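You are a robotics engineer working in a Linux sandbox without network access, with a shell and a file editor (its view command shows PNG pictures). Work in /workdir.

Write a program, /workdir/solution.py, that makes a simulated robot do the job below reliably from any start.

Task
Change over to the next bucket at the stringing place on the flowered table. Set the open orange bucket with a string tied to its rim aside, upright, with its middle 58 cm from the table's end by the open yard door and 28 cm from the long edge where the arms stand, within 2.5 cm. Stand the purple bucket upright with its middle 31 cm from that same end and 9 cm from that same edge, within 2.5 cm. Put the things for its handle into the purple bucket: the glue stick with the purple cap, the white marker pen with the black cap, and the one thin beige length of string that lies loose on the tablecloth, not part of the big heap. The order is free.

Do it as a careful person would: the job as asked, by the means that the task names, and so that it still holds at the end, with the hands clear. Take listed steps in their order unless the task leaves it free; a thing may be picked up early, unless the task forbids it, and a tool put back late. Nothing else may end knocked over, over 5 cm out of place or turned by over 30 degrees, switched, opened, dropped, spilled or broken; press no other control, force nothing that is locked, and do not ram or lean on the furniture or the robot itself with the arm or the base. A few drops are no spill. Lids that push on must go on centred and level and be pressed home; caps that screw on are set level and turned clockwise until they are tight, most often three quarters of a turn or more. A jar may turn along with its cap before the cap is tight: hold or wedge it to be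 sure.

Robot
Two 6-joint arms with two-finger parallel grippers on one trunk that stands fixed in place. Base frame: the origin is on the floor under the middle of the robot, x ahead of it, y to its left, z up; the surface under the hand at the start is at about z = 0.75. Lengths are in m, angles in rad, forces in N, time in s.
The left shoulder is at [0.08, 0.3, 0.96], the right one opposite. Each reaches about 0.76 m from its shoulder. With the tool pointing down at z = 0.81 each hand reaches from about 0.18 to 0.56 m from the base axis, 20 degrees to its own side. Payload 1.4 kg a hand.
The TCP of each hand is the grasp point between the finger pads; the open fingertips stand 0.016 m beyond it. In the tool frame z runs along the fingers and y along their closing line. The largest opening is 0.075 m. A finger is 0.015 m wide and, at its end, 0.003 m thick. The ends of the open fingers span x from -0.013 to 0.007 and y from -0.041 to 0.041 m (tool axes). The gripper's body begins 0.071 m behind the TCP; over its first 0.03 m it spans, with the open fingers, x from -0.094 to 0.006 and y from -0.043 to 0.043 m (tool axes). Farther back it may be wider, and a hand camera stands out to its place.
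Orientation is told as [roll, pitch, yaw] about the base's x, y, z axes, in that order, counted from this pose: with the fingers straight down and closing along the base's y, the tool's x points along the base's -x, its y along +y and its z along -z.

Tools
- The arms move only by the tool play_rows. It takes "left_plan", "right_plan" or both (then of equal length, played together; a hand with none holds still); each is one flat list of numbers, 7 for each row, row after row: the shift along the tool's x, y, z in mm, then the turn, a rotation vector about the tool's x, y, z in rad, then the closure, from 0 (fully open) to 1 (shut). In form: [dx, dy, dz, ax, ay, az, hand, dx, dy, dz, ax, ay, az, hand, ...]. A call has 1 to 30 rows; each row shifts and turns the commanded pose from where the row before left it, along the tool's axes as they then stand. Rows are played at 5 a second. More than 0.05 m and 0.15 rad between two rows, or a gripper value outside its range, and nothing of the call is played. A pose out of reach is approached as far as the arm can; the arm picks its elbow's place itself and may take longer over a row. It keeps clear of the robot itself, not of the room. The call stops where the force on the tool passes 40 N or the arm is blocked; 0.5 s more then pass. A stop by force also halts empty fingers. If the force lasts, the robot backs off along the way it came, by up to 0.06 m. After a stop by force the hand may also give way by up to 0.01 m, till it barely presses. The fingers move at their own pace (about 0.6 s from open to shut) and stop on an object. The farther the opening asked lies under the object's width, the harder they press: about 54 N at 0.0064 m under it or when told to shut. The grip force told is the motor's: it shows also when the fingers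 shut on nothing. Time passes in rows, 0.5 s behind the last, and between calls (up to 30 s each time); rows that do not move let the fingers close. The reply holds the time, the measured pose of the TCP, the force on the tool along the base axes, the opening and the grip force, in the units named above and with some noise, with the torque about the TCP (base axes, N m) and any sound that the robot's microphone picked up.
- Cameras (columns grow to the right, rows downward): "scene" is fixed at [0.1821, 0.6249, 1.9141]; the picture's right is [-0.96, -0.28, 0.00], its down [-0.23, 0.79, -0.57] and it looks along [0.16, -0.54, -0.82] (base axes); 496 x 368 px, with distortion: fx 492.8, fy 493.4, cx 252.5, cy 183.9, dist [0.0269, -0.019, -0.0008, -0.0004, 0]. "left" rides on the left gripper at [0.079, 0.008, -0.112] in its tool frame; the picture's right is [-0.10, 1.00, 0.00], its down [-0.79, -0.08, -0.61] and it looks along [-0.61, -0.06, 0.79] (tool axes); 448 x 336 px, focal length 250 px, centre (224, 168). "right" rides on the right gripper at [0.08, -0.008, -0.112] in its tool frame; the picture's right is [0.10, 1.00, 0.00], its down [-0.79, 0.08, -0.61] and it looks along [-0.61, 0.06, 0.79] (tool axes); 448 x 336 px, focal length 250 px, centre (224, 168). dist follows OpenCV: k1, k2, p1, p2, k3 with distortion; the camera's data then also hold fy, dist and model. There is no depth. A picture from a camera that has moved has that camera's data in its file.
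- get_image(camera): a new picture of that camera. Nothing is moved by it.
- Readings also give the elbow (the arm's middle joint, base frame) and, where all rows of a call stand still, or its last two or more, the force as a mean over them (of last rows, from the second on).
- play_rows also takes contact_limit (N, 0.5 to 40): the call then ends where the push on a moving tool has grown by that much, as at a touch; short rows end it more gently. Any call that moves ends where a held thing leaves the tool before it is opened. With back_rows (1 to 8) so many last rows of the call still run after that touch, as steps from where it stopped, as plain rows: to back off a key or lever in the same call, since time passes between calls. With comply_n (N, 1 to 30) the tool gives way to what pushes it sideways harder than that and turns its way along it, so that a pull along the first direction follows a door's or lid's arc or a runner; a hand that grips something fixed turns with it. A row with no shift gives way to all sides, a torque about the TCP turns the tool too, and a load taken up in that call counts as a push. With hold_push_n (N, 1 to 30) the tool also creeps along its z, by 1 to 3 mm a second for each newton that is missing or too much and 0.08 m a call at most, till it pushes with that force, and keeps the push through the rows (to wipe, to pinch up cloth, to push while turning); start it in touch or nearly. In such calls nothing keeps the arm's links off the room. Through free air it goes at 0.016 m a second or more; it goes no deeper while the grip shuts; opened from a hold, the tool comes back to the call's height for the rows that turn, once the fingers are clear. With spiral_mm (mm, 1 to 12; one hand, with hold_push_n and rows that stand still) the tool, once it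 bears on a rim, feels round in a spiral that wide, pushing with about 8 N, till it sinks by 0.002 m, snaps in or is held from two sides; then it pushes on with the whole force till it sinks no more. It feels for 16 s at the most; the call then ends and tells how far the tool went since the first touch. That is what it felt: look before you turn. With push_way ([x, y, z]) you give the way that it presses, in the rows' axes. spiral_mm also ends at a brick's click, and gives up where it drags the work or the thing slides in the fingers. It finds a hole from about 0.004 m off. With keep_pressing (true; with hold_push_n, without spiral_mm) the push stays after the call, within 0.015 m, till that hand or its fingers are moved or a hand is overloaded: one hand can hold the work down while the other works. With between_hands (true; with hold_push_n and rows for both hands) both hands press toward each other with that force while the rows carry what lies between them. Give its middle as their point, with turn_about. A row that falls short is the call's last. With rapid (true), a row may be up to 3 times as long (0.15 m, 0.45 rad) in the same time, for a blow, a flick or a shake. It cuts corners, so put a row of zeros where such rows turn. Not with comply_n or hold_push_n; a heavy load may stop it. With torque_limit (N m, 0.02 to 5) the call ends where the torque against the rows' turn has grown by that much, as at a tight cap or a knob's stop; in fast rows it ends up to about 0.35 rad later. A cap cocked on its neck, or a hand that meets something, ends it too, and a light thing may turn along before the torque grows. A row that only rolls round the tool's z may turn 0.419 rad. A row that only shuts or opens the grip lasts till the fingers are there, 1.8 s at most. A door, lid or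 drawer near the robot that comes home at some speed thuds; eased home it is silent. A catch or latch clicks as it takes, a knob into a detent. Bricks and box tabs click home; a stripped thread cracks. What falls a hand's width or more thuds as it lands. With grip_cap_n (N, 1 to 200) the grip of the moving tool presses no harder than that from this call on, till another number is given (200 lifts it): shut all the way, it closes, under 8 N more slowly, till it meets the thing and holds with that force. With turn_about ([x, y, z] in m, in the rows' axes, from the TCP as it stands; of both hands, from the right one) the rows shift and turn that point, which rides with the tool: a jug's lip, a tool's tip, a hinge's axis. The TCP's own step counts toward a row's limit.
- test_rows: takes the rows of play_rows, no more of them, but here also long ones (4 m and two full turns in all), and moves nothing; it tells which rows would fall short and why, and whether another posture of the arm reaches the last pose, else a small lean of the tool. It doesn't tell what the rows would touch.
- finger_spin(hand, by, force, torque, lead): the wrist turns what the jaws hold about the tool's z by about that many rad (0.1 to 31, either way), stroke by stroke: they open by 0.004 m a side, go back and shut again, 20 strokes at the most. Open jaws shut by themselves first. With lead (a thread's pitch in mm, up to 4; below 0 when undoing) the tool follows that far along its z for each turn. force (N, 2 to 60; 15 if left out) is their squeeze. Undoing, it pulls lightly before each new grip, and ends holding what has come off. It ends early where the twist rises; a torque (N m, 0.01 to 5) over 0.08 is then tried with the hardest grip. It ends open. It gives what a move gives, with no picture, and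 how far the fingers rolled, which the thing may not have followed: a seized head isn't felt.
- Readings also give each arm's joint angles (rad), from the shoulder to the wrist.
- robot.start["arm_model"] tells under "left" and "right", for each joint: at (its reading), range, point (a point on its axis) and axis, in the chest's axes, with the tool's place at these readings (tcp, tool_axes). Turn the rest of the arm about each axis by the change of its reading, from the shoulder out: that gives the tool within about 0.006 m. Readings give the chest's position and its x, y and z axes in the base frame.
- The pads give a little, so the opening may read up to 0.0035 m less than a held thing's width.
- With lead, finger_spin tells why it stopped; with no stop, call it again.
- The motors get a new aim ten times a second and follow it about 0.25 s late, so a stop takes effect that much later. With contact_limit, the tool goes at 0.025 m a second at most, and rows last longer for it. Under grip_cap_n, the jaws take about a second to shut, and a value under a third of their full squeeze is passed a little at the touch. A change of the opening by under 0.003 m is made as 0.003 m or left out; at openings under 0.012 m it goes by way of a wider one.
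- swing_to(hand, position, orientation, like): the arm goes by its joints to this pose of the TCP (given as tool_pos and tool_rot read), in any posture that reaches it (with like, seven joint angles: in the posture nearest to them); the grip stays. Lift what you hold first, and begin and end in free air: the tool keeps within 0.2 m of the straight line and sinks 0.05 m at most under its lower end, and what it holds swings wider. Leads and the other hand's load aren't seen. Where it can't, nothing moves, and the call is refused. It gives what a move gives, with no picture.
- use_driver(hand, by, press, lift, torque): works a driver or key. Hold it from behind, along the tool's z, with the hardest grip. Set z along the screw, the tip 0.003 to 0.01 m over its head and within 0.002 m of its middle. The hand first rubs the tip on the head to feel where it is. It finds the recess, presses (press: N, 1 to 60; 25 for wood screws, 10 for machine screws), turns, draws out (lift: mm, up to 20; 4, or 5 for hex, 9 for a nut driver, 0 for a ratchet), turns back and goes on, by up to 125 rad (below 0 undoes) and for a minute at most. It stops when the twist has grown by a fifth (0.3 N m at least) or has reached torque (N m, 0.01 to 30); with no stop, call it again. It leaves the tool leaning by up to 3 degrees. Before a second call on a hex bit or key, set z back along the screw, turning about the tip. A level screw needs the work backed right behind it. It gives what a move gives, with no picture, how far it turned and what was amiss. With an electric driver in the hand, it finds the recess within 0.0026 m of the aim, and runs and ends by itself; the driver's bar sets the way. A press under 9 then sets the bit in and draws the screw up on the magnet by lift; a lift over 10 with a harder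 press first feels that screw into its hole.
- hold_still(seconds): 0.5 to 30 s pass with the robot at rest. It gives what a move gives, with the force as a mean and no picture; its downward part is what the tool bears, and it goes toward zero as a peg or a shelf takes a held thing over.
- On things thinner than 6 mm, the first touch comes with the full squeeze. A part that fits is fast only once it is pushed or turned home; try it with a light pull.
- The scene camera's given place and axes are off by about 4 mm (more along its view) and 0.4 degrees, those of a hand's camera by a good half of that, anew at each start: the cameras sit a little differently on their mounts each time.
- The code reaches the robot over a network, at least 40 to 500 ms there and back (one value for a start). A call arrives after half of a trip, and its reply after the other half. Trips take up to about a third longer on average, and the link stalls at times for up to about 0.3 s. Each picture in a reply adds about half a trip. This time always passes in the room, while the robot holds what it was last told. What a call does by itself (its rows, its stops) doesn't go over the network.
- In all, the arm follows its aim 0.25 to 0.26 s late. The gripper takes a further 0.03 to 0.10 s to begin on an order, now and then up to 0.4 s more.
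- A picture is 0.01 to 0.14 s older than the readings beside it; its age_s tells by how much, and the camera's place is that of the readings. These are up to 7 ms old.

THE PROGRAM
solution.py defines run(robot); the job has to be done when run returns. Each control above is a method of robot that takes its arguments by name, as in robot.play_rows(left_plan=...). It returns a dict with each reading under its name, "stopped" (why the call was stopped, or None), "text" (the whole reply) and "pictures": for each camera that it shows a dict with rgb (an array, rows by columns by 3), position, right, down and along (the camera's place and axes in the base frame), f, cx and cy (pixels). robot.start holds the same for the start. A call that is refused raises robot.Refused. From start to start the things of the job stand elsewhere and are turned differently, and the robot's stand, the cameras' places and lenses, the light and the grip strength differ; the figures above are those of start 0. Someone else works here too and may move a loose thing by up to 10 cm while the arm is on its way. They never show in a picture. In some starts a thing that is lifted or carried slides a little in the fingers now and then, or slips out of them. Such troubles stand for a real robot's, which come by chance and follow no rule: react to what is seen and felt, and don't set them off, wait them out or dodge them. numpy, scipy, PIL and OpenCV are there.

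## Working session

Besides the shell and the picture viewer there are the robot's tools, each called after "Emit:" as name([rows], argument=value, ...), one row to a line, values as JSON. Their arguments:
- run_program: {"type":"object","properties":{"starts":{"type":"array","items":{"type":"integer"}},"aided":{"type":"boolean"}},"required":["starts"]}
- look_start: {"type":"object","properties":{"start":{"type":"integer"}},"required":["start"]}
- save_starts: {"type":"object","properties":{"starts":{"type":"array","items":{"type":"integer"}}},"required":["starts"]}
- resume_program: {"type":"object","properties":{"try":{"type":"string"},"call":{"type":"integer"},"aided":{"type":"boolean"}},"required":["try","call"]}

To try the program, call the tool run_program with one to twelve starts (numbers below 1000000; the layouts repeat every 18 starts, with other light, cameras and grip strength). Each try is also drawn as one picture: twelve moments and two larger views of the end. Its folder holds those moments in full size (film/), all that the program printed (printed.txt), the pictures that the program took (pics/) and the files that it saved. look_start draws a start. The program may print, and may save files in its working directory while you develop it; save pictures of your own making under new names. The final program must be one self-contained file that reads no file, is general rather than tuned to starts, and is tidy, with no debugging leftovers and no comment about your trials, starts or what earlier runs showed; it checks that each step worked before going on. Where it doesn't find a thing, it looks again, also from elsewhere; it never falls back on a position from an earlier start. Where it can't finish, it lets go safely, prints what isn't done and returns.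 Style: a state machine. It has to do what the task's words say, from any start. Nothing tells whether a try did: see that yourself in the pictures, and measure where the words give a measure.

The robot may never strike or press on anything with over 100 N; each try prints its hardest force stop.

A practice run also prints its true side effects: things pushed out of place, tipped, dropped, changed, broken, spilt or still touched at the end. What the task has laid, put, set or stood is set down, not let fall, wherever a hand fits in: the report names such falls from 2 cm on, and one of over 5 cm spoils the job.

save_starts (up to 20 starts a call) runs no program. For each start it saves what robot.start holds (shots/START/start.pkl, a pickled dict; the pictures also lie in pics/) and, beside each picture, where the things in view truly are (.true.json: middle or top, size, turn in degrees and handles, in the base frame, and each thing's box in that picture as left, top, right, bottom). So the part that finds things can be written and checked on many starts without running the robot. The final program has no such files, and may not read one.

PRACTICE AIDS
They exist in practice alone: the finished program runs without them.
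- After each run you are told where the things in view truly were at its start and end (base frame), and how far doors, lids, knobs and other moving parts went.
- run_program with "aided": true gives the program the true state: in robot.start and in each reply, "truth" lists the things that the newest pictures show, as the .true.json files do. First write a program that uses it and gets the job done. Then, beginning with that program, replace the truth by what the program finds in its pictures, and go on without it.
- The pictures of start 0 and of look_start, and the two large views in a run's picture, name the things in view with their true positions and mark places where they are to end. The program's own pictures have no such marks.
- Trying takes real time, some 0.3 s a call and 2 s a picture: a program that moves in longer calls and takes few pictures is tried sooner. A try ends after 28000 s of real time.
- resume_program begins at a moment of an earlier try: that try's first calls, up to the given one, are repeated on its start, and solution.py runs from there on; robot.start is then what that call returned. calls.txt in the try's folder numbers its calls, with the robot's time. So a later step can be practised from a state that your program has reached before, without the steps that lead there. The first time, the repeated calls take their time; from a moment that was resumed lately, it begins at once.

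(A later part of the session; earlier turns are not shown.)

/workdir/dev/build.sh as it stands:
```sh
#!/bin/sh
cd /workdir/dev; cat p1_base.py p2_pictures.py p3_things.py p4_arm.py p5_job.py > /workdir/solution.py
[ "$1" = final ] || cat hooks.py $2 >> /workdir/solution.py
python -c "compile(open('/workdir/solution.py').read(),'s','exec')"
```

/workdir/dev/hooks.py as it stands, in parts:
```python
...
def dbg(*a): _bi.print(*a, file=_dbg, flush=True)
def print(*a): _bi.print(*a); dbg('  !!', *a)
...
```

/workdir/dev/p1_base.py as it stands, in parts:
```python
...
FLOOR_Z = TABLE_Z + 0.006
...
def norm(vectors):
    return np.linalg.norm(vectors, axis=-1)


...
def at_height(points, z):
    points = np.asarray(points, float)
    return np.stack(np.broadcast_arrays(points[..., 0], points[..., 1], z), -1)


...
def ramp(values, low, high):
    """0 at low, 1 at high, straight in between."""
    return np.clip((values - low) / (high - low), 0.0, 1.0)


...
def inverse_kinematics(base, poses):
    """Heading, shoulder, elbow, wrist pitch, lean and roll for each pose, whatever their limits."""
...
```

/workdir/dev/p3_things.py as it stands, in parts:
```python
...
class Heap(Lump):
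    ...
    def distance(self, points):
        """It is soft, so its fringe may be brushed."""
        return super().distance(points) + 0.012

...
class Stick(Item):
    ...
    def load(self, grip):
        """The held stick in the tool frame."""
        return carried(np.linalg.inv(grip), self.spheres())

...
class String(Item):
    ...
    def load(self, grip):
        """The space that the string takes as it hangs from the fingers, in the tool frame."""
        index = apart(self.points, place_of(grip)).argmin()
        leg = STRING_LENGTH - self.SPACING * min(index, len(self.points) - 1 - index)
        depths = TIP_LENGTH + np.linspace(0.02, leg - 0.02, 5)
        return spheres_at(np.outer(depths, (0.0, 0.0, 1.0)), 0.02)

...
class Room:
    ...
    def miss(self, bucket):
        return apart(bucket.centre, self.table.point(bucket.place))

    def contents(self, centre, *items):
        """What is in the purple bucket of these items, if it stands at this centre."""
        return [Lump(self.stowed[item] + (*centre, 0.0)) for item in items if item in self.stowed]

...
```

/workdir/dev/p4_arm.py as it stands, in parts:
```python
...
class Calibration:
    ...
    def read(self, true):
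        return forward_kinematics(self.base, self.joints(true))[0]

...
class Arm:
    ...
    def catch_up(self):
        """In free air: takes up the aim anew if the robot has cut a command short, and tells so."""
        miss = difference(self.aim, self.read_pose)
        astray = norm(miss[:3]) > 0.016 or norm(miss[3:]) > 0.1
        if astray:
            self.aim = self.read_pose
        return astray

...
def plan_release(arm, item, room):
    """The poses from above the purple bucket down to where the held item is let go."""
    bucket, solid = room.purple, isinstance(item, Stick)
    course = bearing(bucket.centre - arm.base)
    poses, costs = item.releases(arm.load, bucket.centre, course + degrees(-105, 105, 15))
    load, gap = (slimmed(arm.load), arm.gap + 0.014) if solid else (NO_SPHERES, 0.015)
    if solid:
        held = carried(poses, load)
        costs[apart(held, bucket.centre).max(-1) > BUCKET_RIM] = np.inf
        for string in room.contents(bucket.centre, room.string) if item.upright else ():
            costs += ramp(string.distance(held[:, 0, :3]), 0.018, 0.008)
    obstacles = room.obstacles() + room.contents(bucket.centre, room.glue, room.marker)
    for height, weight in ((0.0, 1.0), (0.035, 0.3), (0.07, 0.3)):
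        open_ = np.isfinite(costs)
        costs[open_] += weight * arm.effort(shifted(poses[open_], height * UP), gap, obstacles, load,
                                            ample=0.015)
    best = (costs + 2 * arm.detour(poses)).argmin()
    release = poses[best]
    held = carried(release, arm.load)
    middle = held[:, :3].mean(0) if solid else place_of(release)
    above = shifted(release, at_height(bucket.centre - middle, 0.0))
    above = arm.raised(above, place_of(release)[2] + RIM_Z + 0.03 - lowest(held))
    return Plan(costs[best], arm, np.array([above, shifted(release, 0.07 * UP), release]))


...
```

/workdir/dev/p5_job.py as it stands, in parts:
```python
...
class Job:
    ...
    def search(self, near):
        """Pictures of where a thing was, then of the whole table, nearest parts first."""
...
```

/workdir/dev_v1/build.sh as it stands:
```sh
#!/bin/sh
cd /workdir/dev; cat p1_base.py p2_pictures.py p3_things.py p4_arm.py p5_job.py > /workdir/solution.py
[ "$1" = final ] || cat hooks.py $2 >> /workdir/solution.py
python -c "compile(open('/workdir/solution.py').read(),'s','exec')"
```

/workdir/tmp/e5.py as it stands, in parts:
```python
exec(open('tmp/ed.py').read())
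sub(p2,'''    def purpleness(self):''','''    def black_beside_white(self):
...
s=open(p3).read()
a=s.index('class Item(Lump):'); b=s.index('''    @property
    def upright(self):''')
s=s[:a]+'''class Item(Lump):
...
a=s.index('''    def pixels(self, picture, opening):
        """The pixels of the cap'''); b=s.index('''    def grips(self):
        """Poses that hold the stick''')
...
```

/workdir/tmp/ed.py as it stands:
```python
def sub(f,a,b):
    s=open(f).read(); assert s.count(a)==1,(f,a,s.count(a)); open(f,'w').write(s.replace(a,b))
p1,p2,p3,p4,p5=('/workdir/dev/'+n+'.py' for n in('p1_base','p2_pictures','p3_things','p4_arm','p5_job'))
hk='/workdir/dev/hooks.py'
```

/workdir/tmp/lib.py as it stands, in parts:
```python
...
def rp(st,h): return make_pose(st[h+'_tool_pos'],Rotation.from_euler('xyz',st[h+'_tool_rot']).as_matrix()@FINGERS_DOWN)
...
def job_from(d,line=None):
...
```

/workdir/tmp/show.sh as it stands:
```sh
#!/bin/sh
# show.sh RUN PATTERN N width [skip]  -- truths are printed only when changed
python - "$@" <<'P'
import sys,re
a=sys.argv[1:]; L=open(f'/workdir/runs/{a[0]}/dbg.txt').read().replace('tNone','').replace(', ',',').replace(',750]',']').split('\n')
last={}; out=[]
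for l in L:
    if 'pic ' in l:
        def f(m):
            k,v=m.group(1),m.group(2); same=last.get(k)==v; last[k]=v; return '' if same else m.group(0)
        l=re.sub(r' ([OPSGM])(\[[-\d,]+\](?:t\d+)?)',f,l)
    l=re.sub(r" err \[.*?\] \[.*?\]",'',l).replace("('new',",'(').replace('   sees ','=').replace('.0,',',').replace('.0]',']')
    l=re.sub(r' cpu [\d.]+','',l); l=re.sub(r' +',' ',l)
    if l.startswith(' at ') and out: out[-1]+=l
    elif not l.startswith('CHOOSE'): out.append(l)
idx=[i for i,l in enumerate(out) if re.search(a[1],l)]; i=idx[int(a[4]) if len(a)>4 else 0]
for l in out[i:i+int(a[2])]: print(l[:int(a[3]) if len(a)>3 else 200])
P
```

```bash
cd /workdir; sh tmp/show.sh 018_start21 'CARRY_ITEM marker' 75 210 | grep -v "^=| O\|^=p| O\|^=po| O\|^=op| O"
```

```text
CARRY_ITEM marker pen t 492.0
 DROPPED marker pen
 plan 0.84 right ([308,135,1005],[-2.7,28.9,7.9]) ([314,135,831],[0.8,25,0])
 gap 0.0
 !! CARRY_ITEM: the marker pen is not between the fingers
RECOVER marker pen t 503.9
 pic 37 scene M[269,-104,759]t0
FIND_ITEM marker pen t 513.4
 pic 38 left at [319,156,985] [74.6,-14.3,-0.7] ([0,0,0],0.1)
=p| pic 39 left at [298,146,954] [-89.6,-4.9,-0.4] NOREG
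=p| pic 40 scene
=po| pic 41 right at [284,-130,959] [-60.1,-14.4,0.9] ([0,0,0],0.0)
REACH_ITEM marker pen t 550.3
 pic 42 right at [324,-108,866] [-2.3,-14.8,0.2] ([0,0,0],0.1)
 plan 1.03 right ([325,-104,766],[0.6,-15,-0])
GRIP_ITEM marker pen t 562.1
 feel 2 at [328,-103,768] 23/0.2 15/1.9 8/1.6 4/3.3 2/3.9
 gap 0.0191
CARRY_ITEM marker pen t 573.7
 stop: stopped in row 11 (right hand): the held thing left the tool None
 plan 0.74 right ([326,135,1037],[-5.5,43.9,9.4]) ([332,135,863],[0.8,40,0])
 gap 0.0
 !! CARRY_ITEM: the right arm was stopped: stopped in row 11 (right hand): the held thing left the tool; the commanded pose is now the measured one
RECOVER marker pen t 577.6
 pic 43 scene M[281,-112,759]t18
FIND_ITEM marker pen t 584.5
 pic 44 right at [333,-129,950] [-59.7,-14.8,0.1] ([0,0,0],0.1)
REACH_ITEM marker pen t 591.7
 pic 45 right at [337,-104,868] [11.6,-14.8,0.5] ([0,-1,0],0.1)
 plan 2.11 right ([336,-103,766],[12.1,-15,0])
GRIP_ITEM marker pen t 606.0
 feel 3 at [339,-101,769] 24/0.3 15/2.0 9/1.9 4/1.4 3/3.6 3/4.9
 gap 0.0158
CARRY_ITEM marker pen t 620.1
 pic 46 right M[297,144,977]t61 at [326,133,1034] [-4.5,43.5,8.4] NOREG
=| pic 47 scene M[297,143,977]t61
=po| plan 0.69 right ([328,134,1038],[-5.5,43.9,9.4]) ([334,134,864],[0.8,40,0])
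 gap 0.0158
STOW_ITEM marker pen t 633.2
 feel 9 at [335,138,873] 24/0.4 18/1.2 10/1.7 9/2.8 9/5.0
 press 5.0 -> 5.0 friction 1.7 [335,138,873]
CHECK_ITEM marker pen t 649.5
 pic 48 left M[295,133,781]t21 S[269,122,760] at [304,122,959] [59.8,-5,0.1] ([0,0,0],0.1)
=p|CHOOSE marker pen t 660.1
FIND_ITEM glue stick t 660.1
 pic 49 right at [281,-262,970] [-89.6,-14.8,0.5] ([1,1,1],0.3)
REACH_ITEM glue stick t 670.5
 pic 50 right at [285,-233,894] [-75.2,14.8,0.2] ([-1,0,-1],0.2)
 plan 0.31 right ([288,-236,833],[-75,15,0])
GRIP_ITEM glue stick t 677.1
 feel -5 at [288,-235,828] 38/-0.7 28/1.6 16/1.3 7/1.7 3/1.3 -1/1.3 -5/0.8
 gap 0.0231
CARRY_ITEM glue stick t 695.2
 DROPPED glue stick
 plan 0.58 right ([298,129,1018],[44.8,26.6,3.4]) ([273,103,844],[46.1,15,0])
 gap 0.0
 !! CARRY_ITEM: the glue stick is not between the fingers
RECOVER glue stick t 708.8
 pic 51 scene G[242,-262,763]t90
FIND_ITEM glue stick t 718.3
 pic 52 left at [311,149,983] [74.4,-14.7,-0.5] NOREG
=p| pic 53 left at [293,141,953] [-119.7,-4.4,-0.6] ([0,0,-1],0.1)
=p| pic 54 scene
=po| pic 55 right at [246,-294,965] [-74.8,-14.4,0.1] ([1,-1,1],0.3)
REACH_ITEM glue stick t 757.8
```

```bash
cd /workdir; cat > tmp/t_m.py <<'E'
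import glob,re,sys
for d in sorted(sum([glob.glob('runs/'+a+'*') for a in sys.argv[1:]],[])):
    t=open(d+'/dbg.txt').read().replace(', ',','); i=t.rfind('\nSTOW_ITEM marker')
    if i<0: continue
    c=t[t.rfind('\nCARRY_ITEM marker',0,i):i]; M=re.findall(r'M\[([-\d,]+)\]t(\d+)',c); pl=re.search(r'plan ([\d.]+) \w+ \(.*?\) \(\[([-\d,]+)\],\[(.*?)\]',c)
    at=re.findall(r' at \[([-\d,]+)\]',c)[-1]; f=re.search(r'feel (-?\d+) at \[([-\d,]+)\].* (\S+)\n',t[i:]); a=re.search(r'P\[([-\d,]+)\].*M\[([-\d,]+)\]t(\d+)',t[i:]) or re.search(r'()M\[([-\d,]+)\]t(\d+)',t[i:])
    z=lambda s:int(s.split(',')[2])
    zr=z(M[0][0])-z(at)+z(f.group(2)) if M else 0
    print(d[5:],'cost',pl.group(1),'pitch',pl.group(3).split(',')[1],'tilt',M and M[0][1],'feel',f.group(1),f.group(3),'z release',zr,'end',a and (z(a.group(2)),a.group(3)),'drop',a and zr-z(a.group(2)))
E
python tmp/t_m.py 012 014 016 017 018; ls runs/018_start21; cat runs/018_start21/printed.txt
```

```text
012_start0 cost 1.39 pitch 25.0 tilt 38 feel 7 7/6.4 z release 807 end (779, '11') drop 28
012_start1 cost 1.44 pitch 25.0 tilt 45 feel 5 5/5.1 z release 806 end (781, '12') drop 25
012_start12 cost 0.87 pitch 25.0 tilt 50 feel 6 6/5.5 z release 814 end (782, '13') drop 32
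012_start14 cost 1.43 pitch 45.0 tilt [] feel 5 5/2.2 z release 0 end (780, '12') drop -780
012_start2 cost 0.37 pitch 40.0 tilt 74 feel 3 3/4.0 z release 825 end (821, '61') drop 4
012_start7 cost 0.45 pitch 30.0 tilt 56 feel 6 6/7.5 z release 817 end (781, '12') drop 36
014_start21 cost 0.87 pitch 25.0 tilt 53 feel 5 5/2.7 z release 814 end (780, '16') drop 34
014_start22 cost 0.84 pitch 5.0 tilt 31 feel 2 2/5.3 z release 798 end (779, '12') drop 19
014_start23 cost 1.33 pitch 45.0 tilt 44 feel 10 10/5.1 z release 824 end (781, '12') drop 43
014_start24 cost 0.37 pitch 40.0 tilt 66 feel -2 -2/4.3 z release 822 end (815, '51') drop 7
014_start26 cost 0.69 pitch 45.0 tilt 60 feel 0 0/3.6 z release 819 end (779, '11') drop 40
014_start27 cost 0.91 pitch 25.0 tilt 51 feel 3 3/3.4 z release 815 end (779, '11') drop 36
014_start28 cost 0.46 pitch 30.0 tilt 59 feel 6 6/4.4 z release 816 end (781, '28') drop 35
014_start29 cost 0.37 pitch 40.0 tilt 66 feel 1 1/6.5 z release 822 end (818, '55') drop 4
014_start31 cost 0.71 pitch 45.0 tilt 60 feel 6 6/3.6 z release 820 end (780, '25') drop 40
014_start33 cost 0.69 pitch 45.0 tilt 63 feel 5 5/5.4 z release 821 end (782, '14') drop 39
014_start34 cost 10.63 pitch 35.0 tilt 29 feel -6 -6/4.9 z release 813 end (779, '22') drop 34
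014_start35 cost 0.45 pitch 30.0 tilt 60 feel 3 3/4.4 z release 818 end (782, '14') drop 36
016_start35 cost 0.45 pitch 30.0 tilt 61 feel 4 4/3.8 z release 820 end (781, '13') drop 39
017_start21 cost 0.83 pitch 25.0 tilt 53 feel 8 8/2.8 z release 814 end (780, '21') drop 34
017_start23 cost 0.45 pitch 30.0 tilt 57 feel 11 11/7.3 z release 817 end (779, '11') drop 38
017_start28 cost 0.94 pitch 25.0 tilt 55 feel 6 6/6.5 z release 814 end (780, '12') drop 34
018_start2 cost 0.67 pitch 45.0 tilt 62 feel -4 -4/3.1 z release 819 end (780, '12') drop 39
018_start21 cost 0.69 pitch 40.0 tilt 61 feel 9 9/5.0 z release 816 end (781, '21') drop 35
018_start34 cost 0.61 pitch -15.0 tilt 33 feel 19 19/7.8 z release 831 end (822, '63') drop 9
calls.txt
dbg.txt
film
film.png
log.pkl
pics
printed.txt
solution.py
CHECK_ITEM: the loose string is not seen in the bucket
CARRY_ITEM: the marker pen is not between the fingers
CARRY_ITEM: the right arm was stopped: stopped in row 11 (right hand): the held thing left the tool; the commanded pose is now the measured one
CARRY_ITEM: the glue stick is not between the fingers
The job is done.
```

```bash
cd /workdir; sh tmp/show.sh 018_start34 'RECOVER marker' 30 210 | grep -v "^=p| O\|^=po| O\|^=op| O"; echo ...;  sh tmp/show.sh 018_start34 'RECOVER glue' 40 210 | grep -v "^=p| O\|^=po| O\|^=op| O"
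```

```text
RECOVER marker pen t 504.0
 pic 38 scene M[363,-197,759]t18
FIND_ITEM marker pen t 512.0
 pic 39 left at [363,23,954] [-149.8,-14.6,0.6] ([-1,-1,0],0.2)
=p| pic 40 left at [396,16,956] [74.5,-5.2,-0.4] NOREG
=p| pic 41 scene
=po| pic 42 left at [254,241,1009] [-59.5,25.4,0.4] ([0,1,0],0.3)
=p| pic 43 right at [279,-169,985] [44.6,14.6,0.1] ([0,-1,0],0.2)
REACH_ITEM marker pen t 575.1
 pic 44 right at [297,-203,868] [-0.7,5.2,0.2] ([0,1,0],0.1)
=| O[553,-244] P[376,21] S- M[349,-208,759] G[345,-286,798]
 plan 3.81 right ([298,-207,766],[-1.6,5,0])
GRIP_ITEM marker pen t 583.9
 feel 5 at [300,-207,771] 24/1.8 11/1.8 8/1.4 5/2.7 5/6.5 5/9.7
 gap 0.0
 !! GRIP_ITEM: the marker pen is not between the fingers
RECOVER marker pen t 592.5
 play 216 right off [5,16,12] 3.3 aim [313,-204,754] [-1.3,0.3,-0.7] 
 pic 45 scene M[411,-126,759]t0
FIND_ITEM marker pen t 599.7
 pic 46 right at [344,-235,960] [-89.9,-14.4,0.8] ([1,-1,0],0.2)
=o| pic 47 right at [332,-249,956] [59.3,5,0.4] ([-1,0,0],0.0)
=| O[554,-244] P[384,24] S- M[396,-134,759] G[345,-286,798]
REACH_ITEM marker pen t 617.3
 pic 48 right at [346,-148,863] [16.8,34.3,0.3] ([-2,-1,-2],0.2)
=| O[554,-244] P[384,24] S- M[396,-135,759] G[345,-286,798]
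 plan 1.39 right ([348,-149,766],[15.9,35,0])
...
RECOVER glue stick t 706.5
 pic 53 scene G[431,-231,763]t90
FIND_ITEM glue stick t 714.4
 pic 54 left at [389,44,954] [74.7,-14.9,-0.4] NOREG
=p| pic 55 left at [377,31,955] [-149.9,-4.7,0.7] ([-1,-1,-1],0.3)
=p| pic 56 right at [405,-264,973] [-104.5,-15.5,1.3] ([-1,-1,1],0.1)
=o| O[554,-243] P[382,25] S- M- G[419,-240,762]
REACH_ITEM glue stick t 755.7
 O[554,-243] P[382,25] S- M- G[419,-240,762]
 plan 30.52 right ([388,-246,766],[10.9,35,0])
REACH_BUCKET orange bucket t 755.7
 pic 57 right at [471,-225,962] [-94.5,-19.9,12.7] NOREG
=o| O[557,-241] P[382,25] S- M- G[419,-240,762]
 plan 1.7 right ([477,-221,890],[-94.2,-19.6,11.7]) ([569,-257,890],[-99.4,-19.6,11.7])
GRIP_BUCKET orange bucket t 768.1
 play 285 right off [2,0,16] 1.9 aim [492,-208,882] [-95.5,-20.1,5.1] 
 play 288 right off [4,0,17] 2.2 aim [492,-208,864] [-95.5,-20.1,5.1] 
 play 289 right off [5,0,20] 2.6 aim [492,-208,860] [-95.5,-20.1,5.1] 
 feel 0 at [481,-220,890] 40/1.3 29/1.5 18/1.7 7/2.7 3/1.8 1/3.0 0/2.5
 play 290 right off [9,0,19] 3.2 aim [488,-209,860] [-95.8,-19.9,4.6] 
 play 291 right off [12,0,18] 3.6 aim [484,-209,862] [-96.1,-19.7,4] 
 play 292 right off [11,0,17] 3.7 aim [481,-209,863] [-96.2,-19.7,3.5] 
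 play 293 right off [15,-1,20] 4.7 aim [481,-209,863] [-96.2,-19.7,3.5] 
 gap 0.0048
CARRY_BUCKET orange bucket t 782.7
 gap 0.0048
SET_BUCKET_DOWN orange bucket t 787.0
 play 296 right off [-1,2,18] 1.4 aim [586,-244,899] [-100.2,-20.4,7.2] 
 play 299 right off [0,3,17] 1.5 aim [588,-247,876] [-101.1,-19.7,6.2] 
 play 300 right off [0,3,19] 1.6 aim [588,-247,871] [-101.1,-19.7,6.2] 
 play 301 right off [1,3,19] 1.7 aim [588,-247,867] [-101.1,-19.7,6.2] 
 play 302 right off [4,2,21] 2.5 aim [588,-247,863] [-101.1,-19.7,6.2] 
 feel 4 at [575,-257,894] 15/-2.3 13/0.2 9/1.5 5/0.7 4/-0.2
 play 303 right off [3,2,19] 2.4 aim [588,-247,863] [-101.1,-19.7,6.2] 
 pic 58 right O[664,-271,826]t0 at [566,-254,950] [-99.6,-20,11] ([-1,1,0],0.2)
=o| O[651,-279] P[382,25] S- M- G[419,-240,762]
FIND_ITEM glue stick t 797.4
 pic 59 right at [412,-240,945] [-90.2,-5.6,1.3] ([1,-1,2],0.3)
=| O[651,-279] P[382,25] S- M- G[421,-241,762]
```

```bash
cd /workdir; sed -n 274,286p runs/018_start34/calls.txt | cut -c1-260; grep -n "play 2[0-9][0-9]\|play 3[0-9][0-9]\|CATCHUP" runs/018_start34/dbg.txt | cut -c1-150 | awk 'NR<3 || NR>13' ; grep -c "  play" runs/01[678]*/dbg.txt; python - <<'E'
exec(open('/workdir/tmp/lib.py').read())
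L=pickle.load(open('runs/018_start34/log.pkl','rb')); print(L['start']['arm_model']['right']['range'])
j,r,L=job_from('runs/018_start34')
for i in (44,56,57,58,59):
    s=L['log'][i]['state']; print(i,s['right_joint angles'],np.round(inverse_kinematics(j.arms[1].base,rp(s,'right')),3),s['right_tool_pos'],s['right_force'],s['right_moment'])
E
```

```text
274 627.5 s play_rows
275 628.8 s play_rows
276 629.8 s play_rows
277 630.9 s play_rows
278 631.8 s play_rows
279 632.7 s play_rows
280 633.6 s play_rows
281 635.2 s play_rows
282 636.9 s play_rows
283 641.6 s play_rows
284 641.9 s get_image
285 648.2 s play_rows
286 650.8 s play_rows
178:   play 216 right off [5, 16, 12] 3.3 aim [313, -204, 754] [-1.3, 0.3, -0.7] 
202:   play 241 right off [1, 5, 25] 2.2 aim [372, 66, 845] [-59.9, -15.8, -4.8] 
259:   play 292 right off [11, 0, 17] 3.7 aim [481, -209, 863] [-96.2, -19.7, 3.5] 
260:   play 293 right off [15, -1, 20] 4.7 aim [481, -209, 863] [-96.2, -19.7, 3.5] 
265:   play 296 right off [-1, 2, 18] 1.4 aim [586, -244, 899] [-100.2, -20.4, 7.2] 
266:   play 299 right off [0, 3, 17] 1.5 aim [588, -247, 876] [-101.1, -19.7, 6.2] 
267:   play 300 right off [0, 3, 19] 1.6 aim [588, -247, 871] [-101.1, -19.7, 6.2] 
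268:   play 301 right off [1, 3, 19] 1.7 aim [588, -247, 867] [-101.1, -19.7, 6.2] 
269:   play 302 right off [4, 2, 21] 2.5 aim [588, -247, 863] [-101.1, -19.7, 6.2] 
271:   play 303 right off [3, 2, 19] 2.4 aim [588, -247, 863] [-101.1, -19.7, 6.2] 
283:   sees |   play 309 right off [4, 1, 16] 1.7 aim [468, -226, 820] [13.1, 0.7, 1.4] 
287:   play 312 right off [6, 2, 16] 2.0 aim [464, -225, 758] [14.4, -0.9, 1.1] 
288:   play 313 right off [6, 2, 15] 1.9 aim [464, -225, 752] [14.4, -0.9, 1.1] 
289:   play 314 right off [6, 2, 17] 1.9 aim [464, -225, 748] [14.4, -0.9, 1.1] 
290:   play 315 right off [6, 2, 21] 1.9 aim [464, -225, 744] [14.4, -0.9, 1.1] 
291:   play 316 right off [6, 2, 25] 1.9 aim [464, -225, 740] [14.4, -0.9, 1.1] 
293:   play 317 right off [7, 2, 25] 2.3 aim [464, -225, 740] [14.4, -0.9, 1.1] 
301:   play 331 right off [0, 2, 18] 1.1 aim [397, 40, 803] [88.6, 42.7, 5.9] 
303:   play 332 right off [0, 4, 20] 1.3 aim [397, 40, 801] [88.6, 42.7, 5.9] 
304:   play 333 right off [2, 4, 21] 1.6 aim [397, 40, 800] [88.6, 42.7, 5.9] 
305:   play 334 right off [2, 4, 23] 1.6 aim [397, 40, 798] [88.6, 42.7, 5.9] 
307:   play 335 right off [4, 5, 23] 2.3 aim [397, 40, 798] [88.6, 42.7, 5.9] 
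318:   play 343 right off [-2, 1, 17] 1.7 aim [593, -241, 907] [-100.3, -19.7, 6.1] 
319:   play 344 right off [0, 1, 20] 2.3 aim [593, -241, 895] [-100.3, -19.7, 6.1] 
320:   play 345 right off [0, 0, 21] 2.3 aim [593, -241, 883] [-100.3, -19.7, 6.1] 
321:   play 346 right off [1, 0, 19] 2.2 aim [593, -241, 871] [-100.3, -19.7, 6.1] 
322:   play 347 right off [2, 0, 20] 2.2 aim [593, -241, 867] [-100.3, -19.7, 6.1] 
323:   play 348 right off [2, 0, 20] 2.2 aim [593, -241, 863] [-100.3, -19.7, 6.1] 
324:   play 349 right off [3, 0, 23] 2.5 aim [593, -241, 859] [-100.3, -19.7, 6.1] 
326:   play 350 right off [7, 1, 24] 3.5 aim [588, -242, 856] [-100.8, -19.3, 4.9] 
327:   play 351 right off [10, 1, 26] 4.2 aim [584, -242, 855] [-101.2, -19.1, 3.9] 
328:   play 352 right off [12, 0, 27] 4.7 aim [581, -242, 853] [-101.4, -19.0, 3.2] 
329:   play 353 right off [20, -2, 32] 7.2 aim [581, -242, 853] [-101.4, -19.0, 3.2] 
334:   play 358 right off [3, 1, 17] 1.7 aim [498, -213, 874] [-95.8, -19.9, 6.0] 
335:   play 359 right off [4, 1, 20] 2.4 aim [498, -213, 870] [-95.8, -19.9, 6.0] 
336:   play 360 right off [6, 0, 23] 3.0 aim [498, -213, 866] [-95.8, -19.9, 6.0] 
338:   play 361 right off [6, 0, 18] 2.7 aim [498, -213, 866] [-95.8, -19.9, 6.0] 
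349:   play 366 right off [1, 1, 17] 1.8 aim [504, -230, 890] [-82.2, -0.8, 5.0] 
350:   play 367 right off [2, 1, 17] 2.0 aim [504, -230, 878] [-82.2, -0.8, 5.0] 
351:   play 368 right off [2, 1, 17] 1.8 aim [504, -230, 868] [-82.2, -0.8, 5.0] 
352:   play 369 right off [2, 1, 16] 1.7 aim [504, -230, 864] [-82.2, -0.8, 5.0] 
353:   play 370 right off [2, 1, 17] 1.9 aim [504, -230, 860] [-82.2, -0.8, 5.0] 
354:   play 371 right off [2, 2, 17] 1.9 aim [504, -230, 856] [-82.2, -0.8, 5.0] 
360:   play 384 right off [2, 1, 20] 1.8 aim [494, -237, 859] [-83.4, -1.6, 5.3] 
362:   play 385 right off [3, 1, 18] 1.8 aim [494, -237, 859] [-83.4, -1.6, 5.3] 
runs/016_start35/dbg.txt:0
runs/017_start21/dbg.txt:0
runs/017_start23/dbg.txt:1
runs/017_start28/dbg.txt:0
runs/017_start34/dbg.txt:0
runs/018_start2/dbg.txt:2
runs/018_start21/dbg.txt:0
runs/018_start34/dbg.txt:58
[[-2.58309, 3.01942], [-1.53589, 2.05949], [0.0, 0.0], [0.03491, 3.05433], [-1.53589, 1.53589], [0.03491, 3.10669], [-2.05949, 2.05949]]
44 [0.339, 0.257, 0.0, 2.018, 0.857, 1.578, 0.339] [ 0.34   0.257  2.017  0.856 -0.008  0.34 ] [0.3138, -0.1964, 0.8618] [0.3, -0.2, 1.7] [0.03, 0.07, 0.07]
56 [-0.106, 0.302, 0.0, 1.611, 1.241, 1.283, 1.721] [-0.105  0.303  1.609  1.241  0.288  1.721] [0.4209, -0.2489, 0.9654] [-3.1, 0.1, -0.8] [-0.1, 0.0, 0.01]
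57 [-0.024, 0.44, 0.0, 1.518, 1.005, 1.223, 1.696] [-0.024  0.441  1.514  1.007  0.348  1.696] [0.4882, -0.2128, 0.9514] [-4.6, 0.0, -1.1] [-0.04, 0.01, -0.05]
58 [-0.077, 0.899, 0.0, 0.801, 1.279, 1.227, 1.726] [-0.076  0.899  0.801  1.278  0.343  1.727] [0.5847, -0.2431, 0.9403] [-3.5, 0.9, -3.4] [-0.05, -0.11, -0.05]
59 [0.024, 0.431, 0.0, 1.499, 1.264, 1.45, 1.59] [0.024 0.433 1.496 1.266 0.12  1.591] [0.4279, -0.2275, 0.9363] [0.9, -0.1, 0.1] [0.01, -0.04, -0.03]
```

```bash
cd /workdir; cat > tmp/e6.py <<'E'
exec(open('tmp/ed.py').read())
sub(p4,"astray = norm(miss[:3]) > 0.016 or","astray = norm(miss[:3]) > 0.012 or")
sub(p4,'''"""In free air: takes up the aim anew if the robot has cut a command short, and tells so."""''','''"""In free air: takes the aim anew from the readings if it is off them, and tells so."""''')
sub(p4,'''        for string in room.contents(bucket.centre, room.string) if item.upright else ():
            costs += ramp(string.distance(held[:, 0, :3]), 0.018, 0.008)
''','''        feet = np.where(held[:, 0, 2:3] < held[:, -1, 2:3], held[:, 0, :3], held[:, -1, :3])
        for string in room.contents(bucket.centre, room.string):
            costs += ramp(string.distance(at_height(feet, FLOOR_Z)), 0.016, 0.006)
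''')
E
python tmp/e6.py; sh dev/build.sh dev
```

```text
(no output)
```

Emit:
run_program(starts=[36,37,38,39,40,41,42,43,44,45], aided=true)

```text
start 36: the program ran to its end; ended at 400 s after 219 calls; force stops 0; side effects: marker pen was let fall 3 cm into its place; picture: runs/019_start36/film.png
truly, at the start (base frame, m): paper bucket with a string middle [0.4, -0.092, 0.826], turned -94.0 degrees; work table top [0.6, -0.29, 0.75], turned -90.0 degrees; paper bucket middle [0.59, -0.05, 0.825], turned -90.0 degrees; glue stick middle [0.374, -0.281, 0.798], turned 112.0 degrees; marker pen middle [0.37, -0.23, 0.759], turned 0.0 degrees; stray string middle [0.387, 0.221, 0.751]; bundle string middle [0.451, -0.373, 0.78]; bundle string middle [0.443, -0.377, 0.779]; bundle string middle [0.448, -0.376, 0.78]; bundle string middle [0.459, -0.366, 0.779]; string offcut middle [0.443, -0.326, 0.755]; bundle string middle [0.455, -0.374, 0.781]; bundle string middle [0.454, -0.372, 0.779]; bundle string middle [0.461, -0.368, 0.779]; bundle string middle [0.451, -0.377, 0.779]; bundle string middle [0.455, -0.371, 0.777]
truly, at the end (base frame, m): paper bucket with a string middle [0.587, -0.242, 0.826], turned -137.0 degrees; work table top [0.6, -0.29, 0.75], turned -90.0 degrees; paper bucket middle [0.393, 0.031, 0.825], turned -68.0 degrees; glue stick middle [0.394, -0.008, 0.807], turned 96.0 degrees; marker pen middle [0.394, 0.03, 0.779], turned -16.0 degrees; stray string middle [0.404, 0.062, 0.764]; string offcut middle [0.362, -0.503, 0.782]; string offcut middle [0.376, -0.413, 0.766]; long loose string middle [0.452, -0.514, 0.803]; string heap middle [0.454, -0.512, 0.773]; bundle string middle [0.445, -0.385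, 0.78]; bundle string middle [0.441, -0.382, 0.778]; bundle string middle [0.447, -0.385, 0.779]; bundle string middle [0.447, -0.383, 0.78]; bundle string middle [0.443, -0.377, 0.779]; bundle string middle [0.448, -0.376, 0.78]
The job is done.

start 37: the program ran to its end; ended at 522 s after 254 calls; force stops 1, the hardest at 40 N; side effects: none; picture: runs/019_start37/film.png
truly, at the start (base frame, m): paper bucket with a string middle [0.295, 0.01, 0.826], turned 177.0 degrees; work table top [0.5, -0.19, 0.75], turned -90.0 degrees; paper bucket middle [0.49, 0.05, 0.825], turned -90.0 degrees; glue stick middle [0.263, -0.231, 0.798], turned 174.0 degrees; marker pen middle [0.27, -0.13, 0.759], turned 0.0 degrees; stray string middle [0.287, 0.321, 0.751]; string offcut middle [0.401, -0.31, 0.791]; bundle string middle [0.355, -0.274, 0.781]; bundle string middle [0.359, -0.271, 0.779]; bundle string middle [0.361, -0.268, 0.779]; bundle string middle [0.351, -0.277, 0.779]; bundle string middle [0.351, -0.273, 0.78]; bundle string middle [0.347, -0.283, 0.78]; bundle string middle [0.359, -0.266, 0.779]; bundle string middle [0.364, -0.266, 0.777]; bundle string middle [0.353, -0.277, 0.778]
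truly, at the end (base frame, m): paper bucket with a string middle [0.48, -0.136, 0.826], turned 144.0 degrees; work table top [0.5, -0.19, 0.75], turned -90.0 degrees; paper bucket middle [0.293, 0.133, 0.825], turned -68.0 degrees; glue stick middle [0.261, 0.135, 0.807], turned -108.0 degrees; marker pen middle [0.297, 0.134, 0.779], turned 80.0 degrees; stray string middle [0.305, 0.104, 0.759]; string offcut middle [0.262, -0.403, 0.782]; long loose string middle [0.352, -0.414, 0.803]; string heap middle [0.354, -0.412, 0.773]; string offcut middle [0.276, -0.313, 0.766]; tumbler middle [0.29, -0.73, 0.796], turned -90.0 degrees; string offcut middle [0.401, -0.31, 0.791]; bundle string middle [0.345, -0.285, 0.78]; bundle string middle [0.347, -0.285, 0.779]; bundle string middle [0.347, -0.283, 0.78]; bundle string middle [0.341, -0.282, 0.778]
GRIP_ITEM: the loose string still lies on the table
CARRY_ITEM: the right arm was stopped: stopped in row 5 (right hand): the held thing left the tool; the commanded pose is now the measured one
The job is done.

start 38: the program ran to its end; ended at 397 s after 190 calls; force stops 0; side effects: none; picture: runs/019_start38/film.png
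truly, at the start (base frame, m): paper bucket with a string middle [0.415, -0.04, 0.826], turned -66.0 degrees; work table top [0.6, -0.24, 0.75], turned -90.0 degrees; paper bucket middle [0.59, 0.0, 0.825], turned -90.0 degrees; glue stick middle [0.355, -0.25, 0.798], turned -126.0 degrees; marker pen middle [0.37, -0.18, 0.759], turned 0.0 degrees; stray string middle [0.387, 0.271, 0.751]; bundle string middle [0.443, -0.327, 0.779]; bundle string middle [0.448, -0.326, 0.78]; bundle string middle [0.441, -0.332, 0.778]; bundle string middle [0.451, -0.323, 0.78]; bundle string middle [0.445, -0.335, 0.78]; bundle string middle [0.447, -0.333, 0.78]; bundle string middle [0.451, -0.327, 0.779]; bundle string middle [0.455, -0.324, 0.781]; bundle string middle [0.447, -0.335, 0.779]; bundle string middle [0.449, -0.326, 0.777]
truly, at the end (base frame, m): paper bucket with a string middle [0.58, -0.185, 0.826], turned -91.0 degrees; paper bucket middle [0.387, 0.082, 0.825], turned -71.0 degrees; glue stick middle [0.35, 0.092, 0.808], turned -63.0 degrees; marker pen middle [0.381, 0.043, 0.821], turned 70.0 degrees; stray string middle [0.357, 0.061, 0.76]; string offcut middle [0.362, -0.453, 0.782]; long loose string middle [0.452, -0.464, 0.803]; string offcut middle [0.376, -0.363, 0.766]; string heap middle [0.454, -0.462, 0.773]; bundle string middle [0.445, -0.335, 0.78]; bundle string middle [0.441, -0.332, 0.778]; bundle string middle [0.447, -0.335, 0.779]; bundle string middle [0.447, -0.333, 0.78]; bundle string middle [0.443, -0.327, 0.779]; bundle string middle [0.448, -0.326, 0.78]; bundle string middle [0.451, -0.327, 0.779]
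The job is done.

start 39: the program ran to its end; ended at 703 s after 316 calls; force stops 0; side effects: none; picture: runs/019_start39/film.png
truly, at the start (base frame, m): paper bucket with a string middle [0.315, 0.01, 0.826], turned -66.0 degrees; work table top [0.5, -0.19, 0.75], turned -90.0 degrees; paper bucket middle [0.49, 0.05, 0.825], turned -90.0 degrees; glue stick middle [0.282, -0.235, 0.798], turned 49.0 degrees; marker pen middle [0.27, -0.13, 0.759], turned 0.0 degrees; stray string middle [0.287, 0.321, 0.751]; string offcut middle [0.401, -0.31, 0.791]; bundle string middle [0.355, -0.274, 0.781]; bundle string middle [0.359, -0.271, 0.779]; bundle string middle [0.361, -0.268, 0.779]; bundle string middle [0.351, -0.277, 0.779]; bundle string middle [0.359, -0.266, 0.779]; bundle string middle [0.364, -0.266, 0.777]; bundle string middle [0.351, -0.273, 0.78]; bundle string middle [0.347, -0.283, 0.78]; bundle string middle [0.353, -0.277, 0.778]
truly, at the end (base frame, m): paper bucket with a string middle [0.476, -0.139, 0.826], turned -109.0 degrees; paper bucket middle [0.292, 0.132, 0.825], turned -67.0 degrees; glue stick middle [0.275, 0.096, 0.807], turned 157.0 degrees; marker pen middle [0.293, 0.13, 0.78], turned 2.0 degrees; stray string middle [0.308, 0.151, 0.759]; string offcut middle [0.262, -0.403, 0.782]; long loose string middle [0.352, -0.414, 0.803]; string heap middle [0.354, -0.412, 0.773]; tumbler middle [0.29, -0.73, 0.796], turned -90.0 degrees; bundle string middle [0.345, -0.285, 0.78]; string offcut middle [0.401, -0.31, 0.791]; bundle string middle [0.347, -0.285, 0.779]; bundle string middle [0.347, -0.283, 0.78]; bundle string middle [0.341, -0.282, 0.778]; bundle string middle [0.343, -0.277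, 0.779]; bundle string middle [0.348, -0.276, 0.78]
CHECK_ITEM: the loose string is not seen in the bucket
The job is done.

start 40: the program ran to its end; ended at 395 s after 198 calls; force stops 0; side effects: none; picture: runs/019_start40/film.png
truly, at the start (base frame, m): paper bucket with a string middle [0.415, 0.01, 0.826], turned -66.0 degrees; work table top [0.6, -0.19, 0.75], turned -90.0 degrees; paper bucket middle [0.59, 0.05, 0.825], turned -90.0 degrees; glue stick middle [0.379, -0.171, 0.798], turned -123.0 degrees; marker pen middle [0.37, -0.13, 0.759], turned 0.0 degrees; stray string middle [0.387, 0.321, 0.751]; bundle string middle [0.445, -0.285, 0.78]; bundle string middle [0.441, -0.282, 0.778]; bundle string middle [0.447, -0.283, 0.78]; bundle string middle [0.443, -0.277, 0.779]; bundle string middle [0.447, -0.285, 0.779]; bundle string middle [0.448, -0.276, 0.78]; bundle string middle [0.451, -0.277, 0.779]; bundle string middle [0.451, -0.273, 0.78]; string offcut middle [0.376, -0.313, 0.766]; bundle string middle [0.449, -0.276, 0.777]
truly, at the end (base frame, m): paper bucket with a string middle [0.581, -0.145, 0.826], turned -91.0 degrees; paper bucket middle [0.395, 0.127, 0.825], turned -93.0 degrees; glue stick middle [0.386, 0.104, 0.807], turned 19.0 degrees; marker pen middle [0.394, 0.124, 0.78], turned 2.0 degrees; stray string middle [0.364, 0.148, 0.759]; string offcut middle [0.362, -0.403, 0.782]; long loose string middle [0.452, -0.414, 0.803]; string heap middle [0.454, -0.412, 0.773]; string offcut middle [0.376, -0.313, 0.766]; tumbler middle [0.39, -0.73, 0.796], turned -90.0 degrees; bundle string middle [0.445, -0.285, 0.78]; bundle string middle [0.441, -0.282, 0.778]; bundle string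 middle [0.447, -0.285, 0.779]; bundle string middle [0.447, -0.283, 0.78]; bundle string middle [0.443, -0.277, 0.779]; bundle string middle [0.448, -0.276, 0.78]
The job is done.

start 41: the program ran to its end; ended at 821 s after 374 calls; force stops 0; side effects: none; picture: runs/019_start41/film.png
truly, at the start (base frame, m): paper bucket with a string middle [0.365, -0.04, 0.826], turned -66.0 degrees; work table top [0.55, -0.24, 0.75], turned -90.0 degrees; paper bucket middle [0.54, 0.0, 0.825], turned -90.0 degrees; glue stick middle [0.33, -0.251, 0.798], turned -29.0 degrees; marker pen middle [0.32, -0.18, 0.759], turned 0.0 degrees; stray string middle [0.337, 0.271, 0.751]; bundle string middle [0.405, -0.324, 0.781]; bundle string middle [0.401, -0.323, 0.78]; bundle string middle [0.409, -0.316, 0.779]; bundle string middle [0.398, -0.326, 0.78]; bundle string middle [0.411, -0.318, 0.779]; bundle string middle [0.409, -0.321, 0.779]; bundle string middle [0.404, -0.322, 0.779]; bundle string middle [0.401, -0.327, 0.779]; bundle string middle [0.393, -0.327, 0.779]; bundle string middle [0.41, -0.317, 0.777]
truly, at the end (base frame, m): paper bucket with a string middle [0.529, -0.188, 0.826], turned -93.0 degrees; paper bucket middle [0.342, 0.081, 0.825], turned -71.0 degrees; glue stick middle [0.328, 0.05, 0.808], turned 106.0 degrees; marker pen middle [0.343, 0.08, 0.78], turned -3.0 degrees; stray string middle [0.329, 0.069, 0.759]; string offcut middle [0.312, -0.453, 0.782]; long loose string middle [0.402, -0.464, 0.803]; string heap middle [0.404, -0.462, 0.773]; string offcut middle [0.326, -0.363, 0.766]; bundle string middle [0.395, -0.335, 0.78]; bundle string middle [0.391, -0.332, 0.778]; bundle string middle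 [0.397, -0.335, 0.779]; bundle string middle [0.397, -0.333, 0.78]; bundle string middle [0.393, -0.327, 0.779]; bundle string middle [0.398, -0.326, 0.78]; bundle string middle [0.401, -0.327, 0.779]
CHECK_ITEM: the loose string is not seen in the bucket
FIND_ITEM: the loose string is not seen on the table
FIND_ITEM: the loose string is not seen on the table
Not done: the loose string is not in the purple bucket.

start 42: the program ran to its end; ended at 512 s after 252 calls; force stops 0; side effects: none; picture: runs/019_start42/film.png
truly, at the start (base frame, m): paper bucket with a string middle [0.387, -0.05, 0.826], turned 102.0 degrees; work table top [0.6, -0.24, 0.75], turned -90.0 degrees; paper bucket middle [0.59, 0.0, 0.825], turned -90.0 degrees; glue stick middle [0.362, -0.227, 0.798], turned 110.0 degrees; marker pen middle [0.37, -0.18, 0.759], turned 0.0 degrees; stray string middle [0.387, 0.271, 0.751]; bundle string middle [0.443, -0.327, 0.779]; bundle string middle [0.448, -0.326, 0.78]; bundle string middle [0.451, -0.323, 0.78]; bundle string middle [0.441, -0.332, 0.778]; bundle string middle [0.445, -0.335, 0.78]; bundle string middle [0.447, -0.333, 0.78]; bundle string middle [0.451, -0.327, 0.779]; bundle string middle [0.455, -0.324, 0.781]; bundle string middle [0.449, -0.326, 0.777]; bundle string middle [0.447, -0.335, 0.779]
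truly, at the end (base frame, m): paper bucket with a string middle [0.575, -0.192, 0.826], turned 86.0 degrees; paper bucket middle [0.38, 0.085, 0.825], turned -66.0 degrees; glue stick middle [0.338, 0.092, 0.807], turned 176.0 degrees; marker pen middle [0.38, 0.055, 0.815], turned 71.0 degrees; stray string middle [0.349, 0.087, 0.76]; string offcut middle [0.362, -0.453, 0.782]; long loose string middle [0.452, -0.464, 0.803]; string offcut middle [0.376, -0.363, 0.766]; string heap middle [0.454, -0.462, 0.773]; bundle string middle [0.445, -0.335, 0.78]; bundle string middle [0.441, -0.332, 0.778]; bundle string middle [0.447, -0.335, 0.779]; bundle string middle [0.447, -0.333, 0.78]; bundle string middle [0.443, -0.327, 0.779]; bundle string middle [0.448, -0.326, 0.78]; bundle string middle [0.451, -0.327, 0.779]
The job is done.

start 43: the program ran to its end; ended at 862 s after 340 calls; force stops 0; side effects: none; picture: runs/019_start43/film.png
truly, at the start (base frame, m): paper bucket with a string middle [0.365, -0.09, 0.826], turned -66.0 degrees; work table top [0.55, -0.29, 0.75], turned -90.0 degrees; paper bucket middle [0.54, -0.05, 0.825], turned -90.0 degrees; glue stick middle [0.307, -0.308, 0.798], turned -134.0 degrees; marker pen middle [0.32, -0.23, 0.759], turned 0.0 degrees; stray string middle [0.337, 0.221, 0.751]; bundle string middle [0.409, -0.366, 0.779]; bundle string middle [0.411, -0.368, 0.779]; bundle string middle [0.414, -0.366, 0.777]; bundle string middle [0.401, -0.373, 0.78]; bundle string middle [0.41, -0.367, 0.777]; bundle string middle [0.409, -0.371, 0.779]; bundle string middle [0.405, -0.374, 0.781]; bundle string middle [0.404, -0.372, 0.779]; bundle string middle [0.398, -0.376, 0.78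]; bundle string middle [0.405, -0.371, 0.777]
truly, at the end (base frame, m): paper bucket with a string middle [0.527, -0.239, 0.826], turned -95.0 degrees; paper bucket middle [0.339, 0.03, 0.825], turned -69.0 degrees; glue stick middle [0.311, -0.004, 0.808], turned -30.0 degrees; marker pen middle [0.339, 0.027, 0.781], turned -7.0 degrees; stray string middle [0.302, 0.035, 0.759]; string offcut middle [0.312, -0.503, 0.782]; long loose string middle [0.402, -0.514, 0.803]; string offcut middle [0.326, -0.413, 0.766]; string heap middle [0.404, -0.512, 0.773]; bundle string middle [0.395, -0.385, 0.78]; bundle string middle [0.391, -0.382, 0.778]; bundle string middle [0.397, -0.385, 0.779]; bundle string middle [0.397, -0.383, 0.78]; bundle string middle [0.393, -0.377, 0.779]; bundle string middle [0.398, -0.376, 0.78]; bundle string middle [0.401, -0.377, 0.779]
CHECK_ITEM: the loose string is not seen in the bucket
FIND_ITEM: the loose string is not seen on the table
FIND_ITEM: the loose string is not seen on the table
Not done: the loose string is not in the purple bucket.

start 44: the program ran to its end; ended at 411 s after 212 calls; force stops 0; side effects: none; picture: runs/019_start44/film.png
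truly, at the start (base frame, m): paper bucket with a string middle [0.346, -0.103, 0.826], turned 177.0 degrees; work table top [0.55, -0.29, 0.75], turned -90.0 degrees; paper bucket middle [0.54, -0.05, 0.825], turned -90.0 degrees; glue stick middle [0.273, -0.318, 0.798], turned 103.0 degrees; marker pen middle [0.32, -0.23, 0.759], turned 0.0 degrees; stray string middle [0.337, 0.221, 0.751]; bundle string middle [0.409, -0.366, 0.779]; bundle string middle [0.411, -0.368, 0.779]; bundle string middle [0.414, -0.366, 0.777]; bundle string middle [0.401, -0.373, 0.78]; bundle string middle [0.41, -0.367, 0.777]; bundle string middle [0.409, -0.371, 0.779]; bundle string middle [0.405, -0.374, 0.781]; string offcut middle [0.411, -0.307, 0.757]; bundle string middle [0.404, -0.372, 0.779]; bundle string middle [0.398, -0.376, 0.78]
truly, at the end (base frame, m): paper bucket with a string middle [0.527, -0.237, 0.826], turned 152.0 degrees; paper bucket middle [0.338, 0.028, 0.825], turned -65.0 degrees; glue stick middle [0.351, -0.009, 0.807], turned 123.0 degrees; marker pen middle [0.339, 0.028, 0.78], turned 50.0 degrees; stray string middle [0.294, 0.037, 0.76]; string offcut middle [0.312, -0.503, 0.782]; long loose string middle [0.402, -0.514, 0.803]; string offcut middle [0.326, -0.413, 0.766]; string heap middle [0.404, -0.512, 0.773]; bundle string middle [0.395, -0.385, 0.78]; bundle string middle [0.391, -0.382, 0.778]; bundle string middle [0.397, -0.385, 0.779]; bundle string middle [0.397, -0.383, 0.78]; bundle string middle [0.393, -0.377, 0.779]; bundle string middle [0.398, -0.376, 0.78]; bundle string middle [0.401, -0.377, 0.779]
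The job is done.

start 45: the program ran to its end; ended at 396 s after 209 calls; force stops 0; side effects: none; picture: runs/019_start45/film.png
truly, at the start (base frame, m): paper bucket with a string middle [0.365, -0.04, 0.826], turned -66.0 degrees; work table top [0.55, -0.24, 0.75], turned -90.0 degrees; paper bucket middle [0.54, 0.0, 0.825], turned -90.0 degrees; glue stick middle [0.271, -0.281, 0.798], turned 48.0 degrees; marker pen middle [0.32, -0.18, 0.759], turned 0.0 degrees; stray string middle [0.337, 0.271, 0.751]; string offcut middle [0.326, -0.363, 0.766]; bundle string middle [0.393, -0.327, 0.779]; bundle string middle [0.391, -0.332, 0.778]; bundle string middle [0.395, -0.335, 0.78]; bundle string middle [0.398, -0.326, 0.78]; bundle string middle [0.397, -0.333, 0.78]; bundle string middle [0.401, -0.323, 0.78]; bundle string middle [0.397, -0.335, 0.779]; bundle string middle [0.399, -0.326, 0.777]; bundle string middle [0.401, -0.327, 0.779]
truly, at the end (base frame, m): paper bucket with a string middle [0.53, -0.192, 0.826], turned -94.0 degrees; paper bucket middle [0.34, 0.076, 0.825], turned -66.0 degrees; glue stick middle [0.319, 0.036, 0.808], turned 179.0 degrees; marker pen middle [0.34, 0.071, 0.781], turned -6.0 degrees; stray string middle [0.31, 0.077, 0.759]; string offcut middle [0.312, -0.453, 0.782]; long loose string middle [0.402, -0.464, 0.803]; string heap middle [0.404, -0.462, 0.773]; string offcut middle [0.326, -0.363, 0.766]; bundle string middle [0.395, -0.335, 0.78]; bundle string middle [0.391, -0.332, 0.778]; bundle string middle [0.397, -0.335, 0.779]; bundle string middle [0.397, -0.333, 0.78]; bundle string middle [0.393, -0.327, 0.779]; bundle string middle [0.398, -0.326, 0.78]; bundle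 string middle [0.401, -0.327, 0.779]
The job is done.
```

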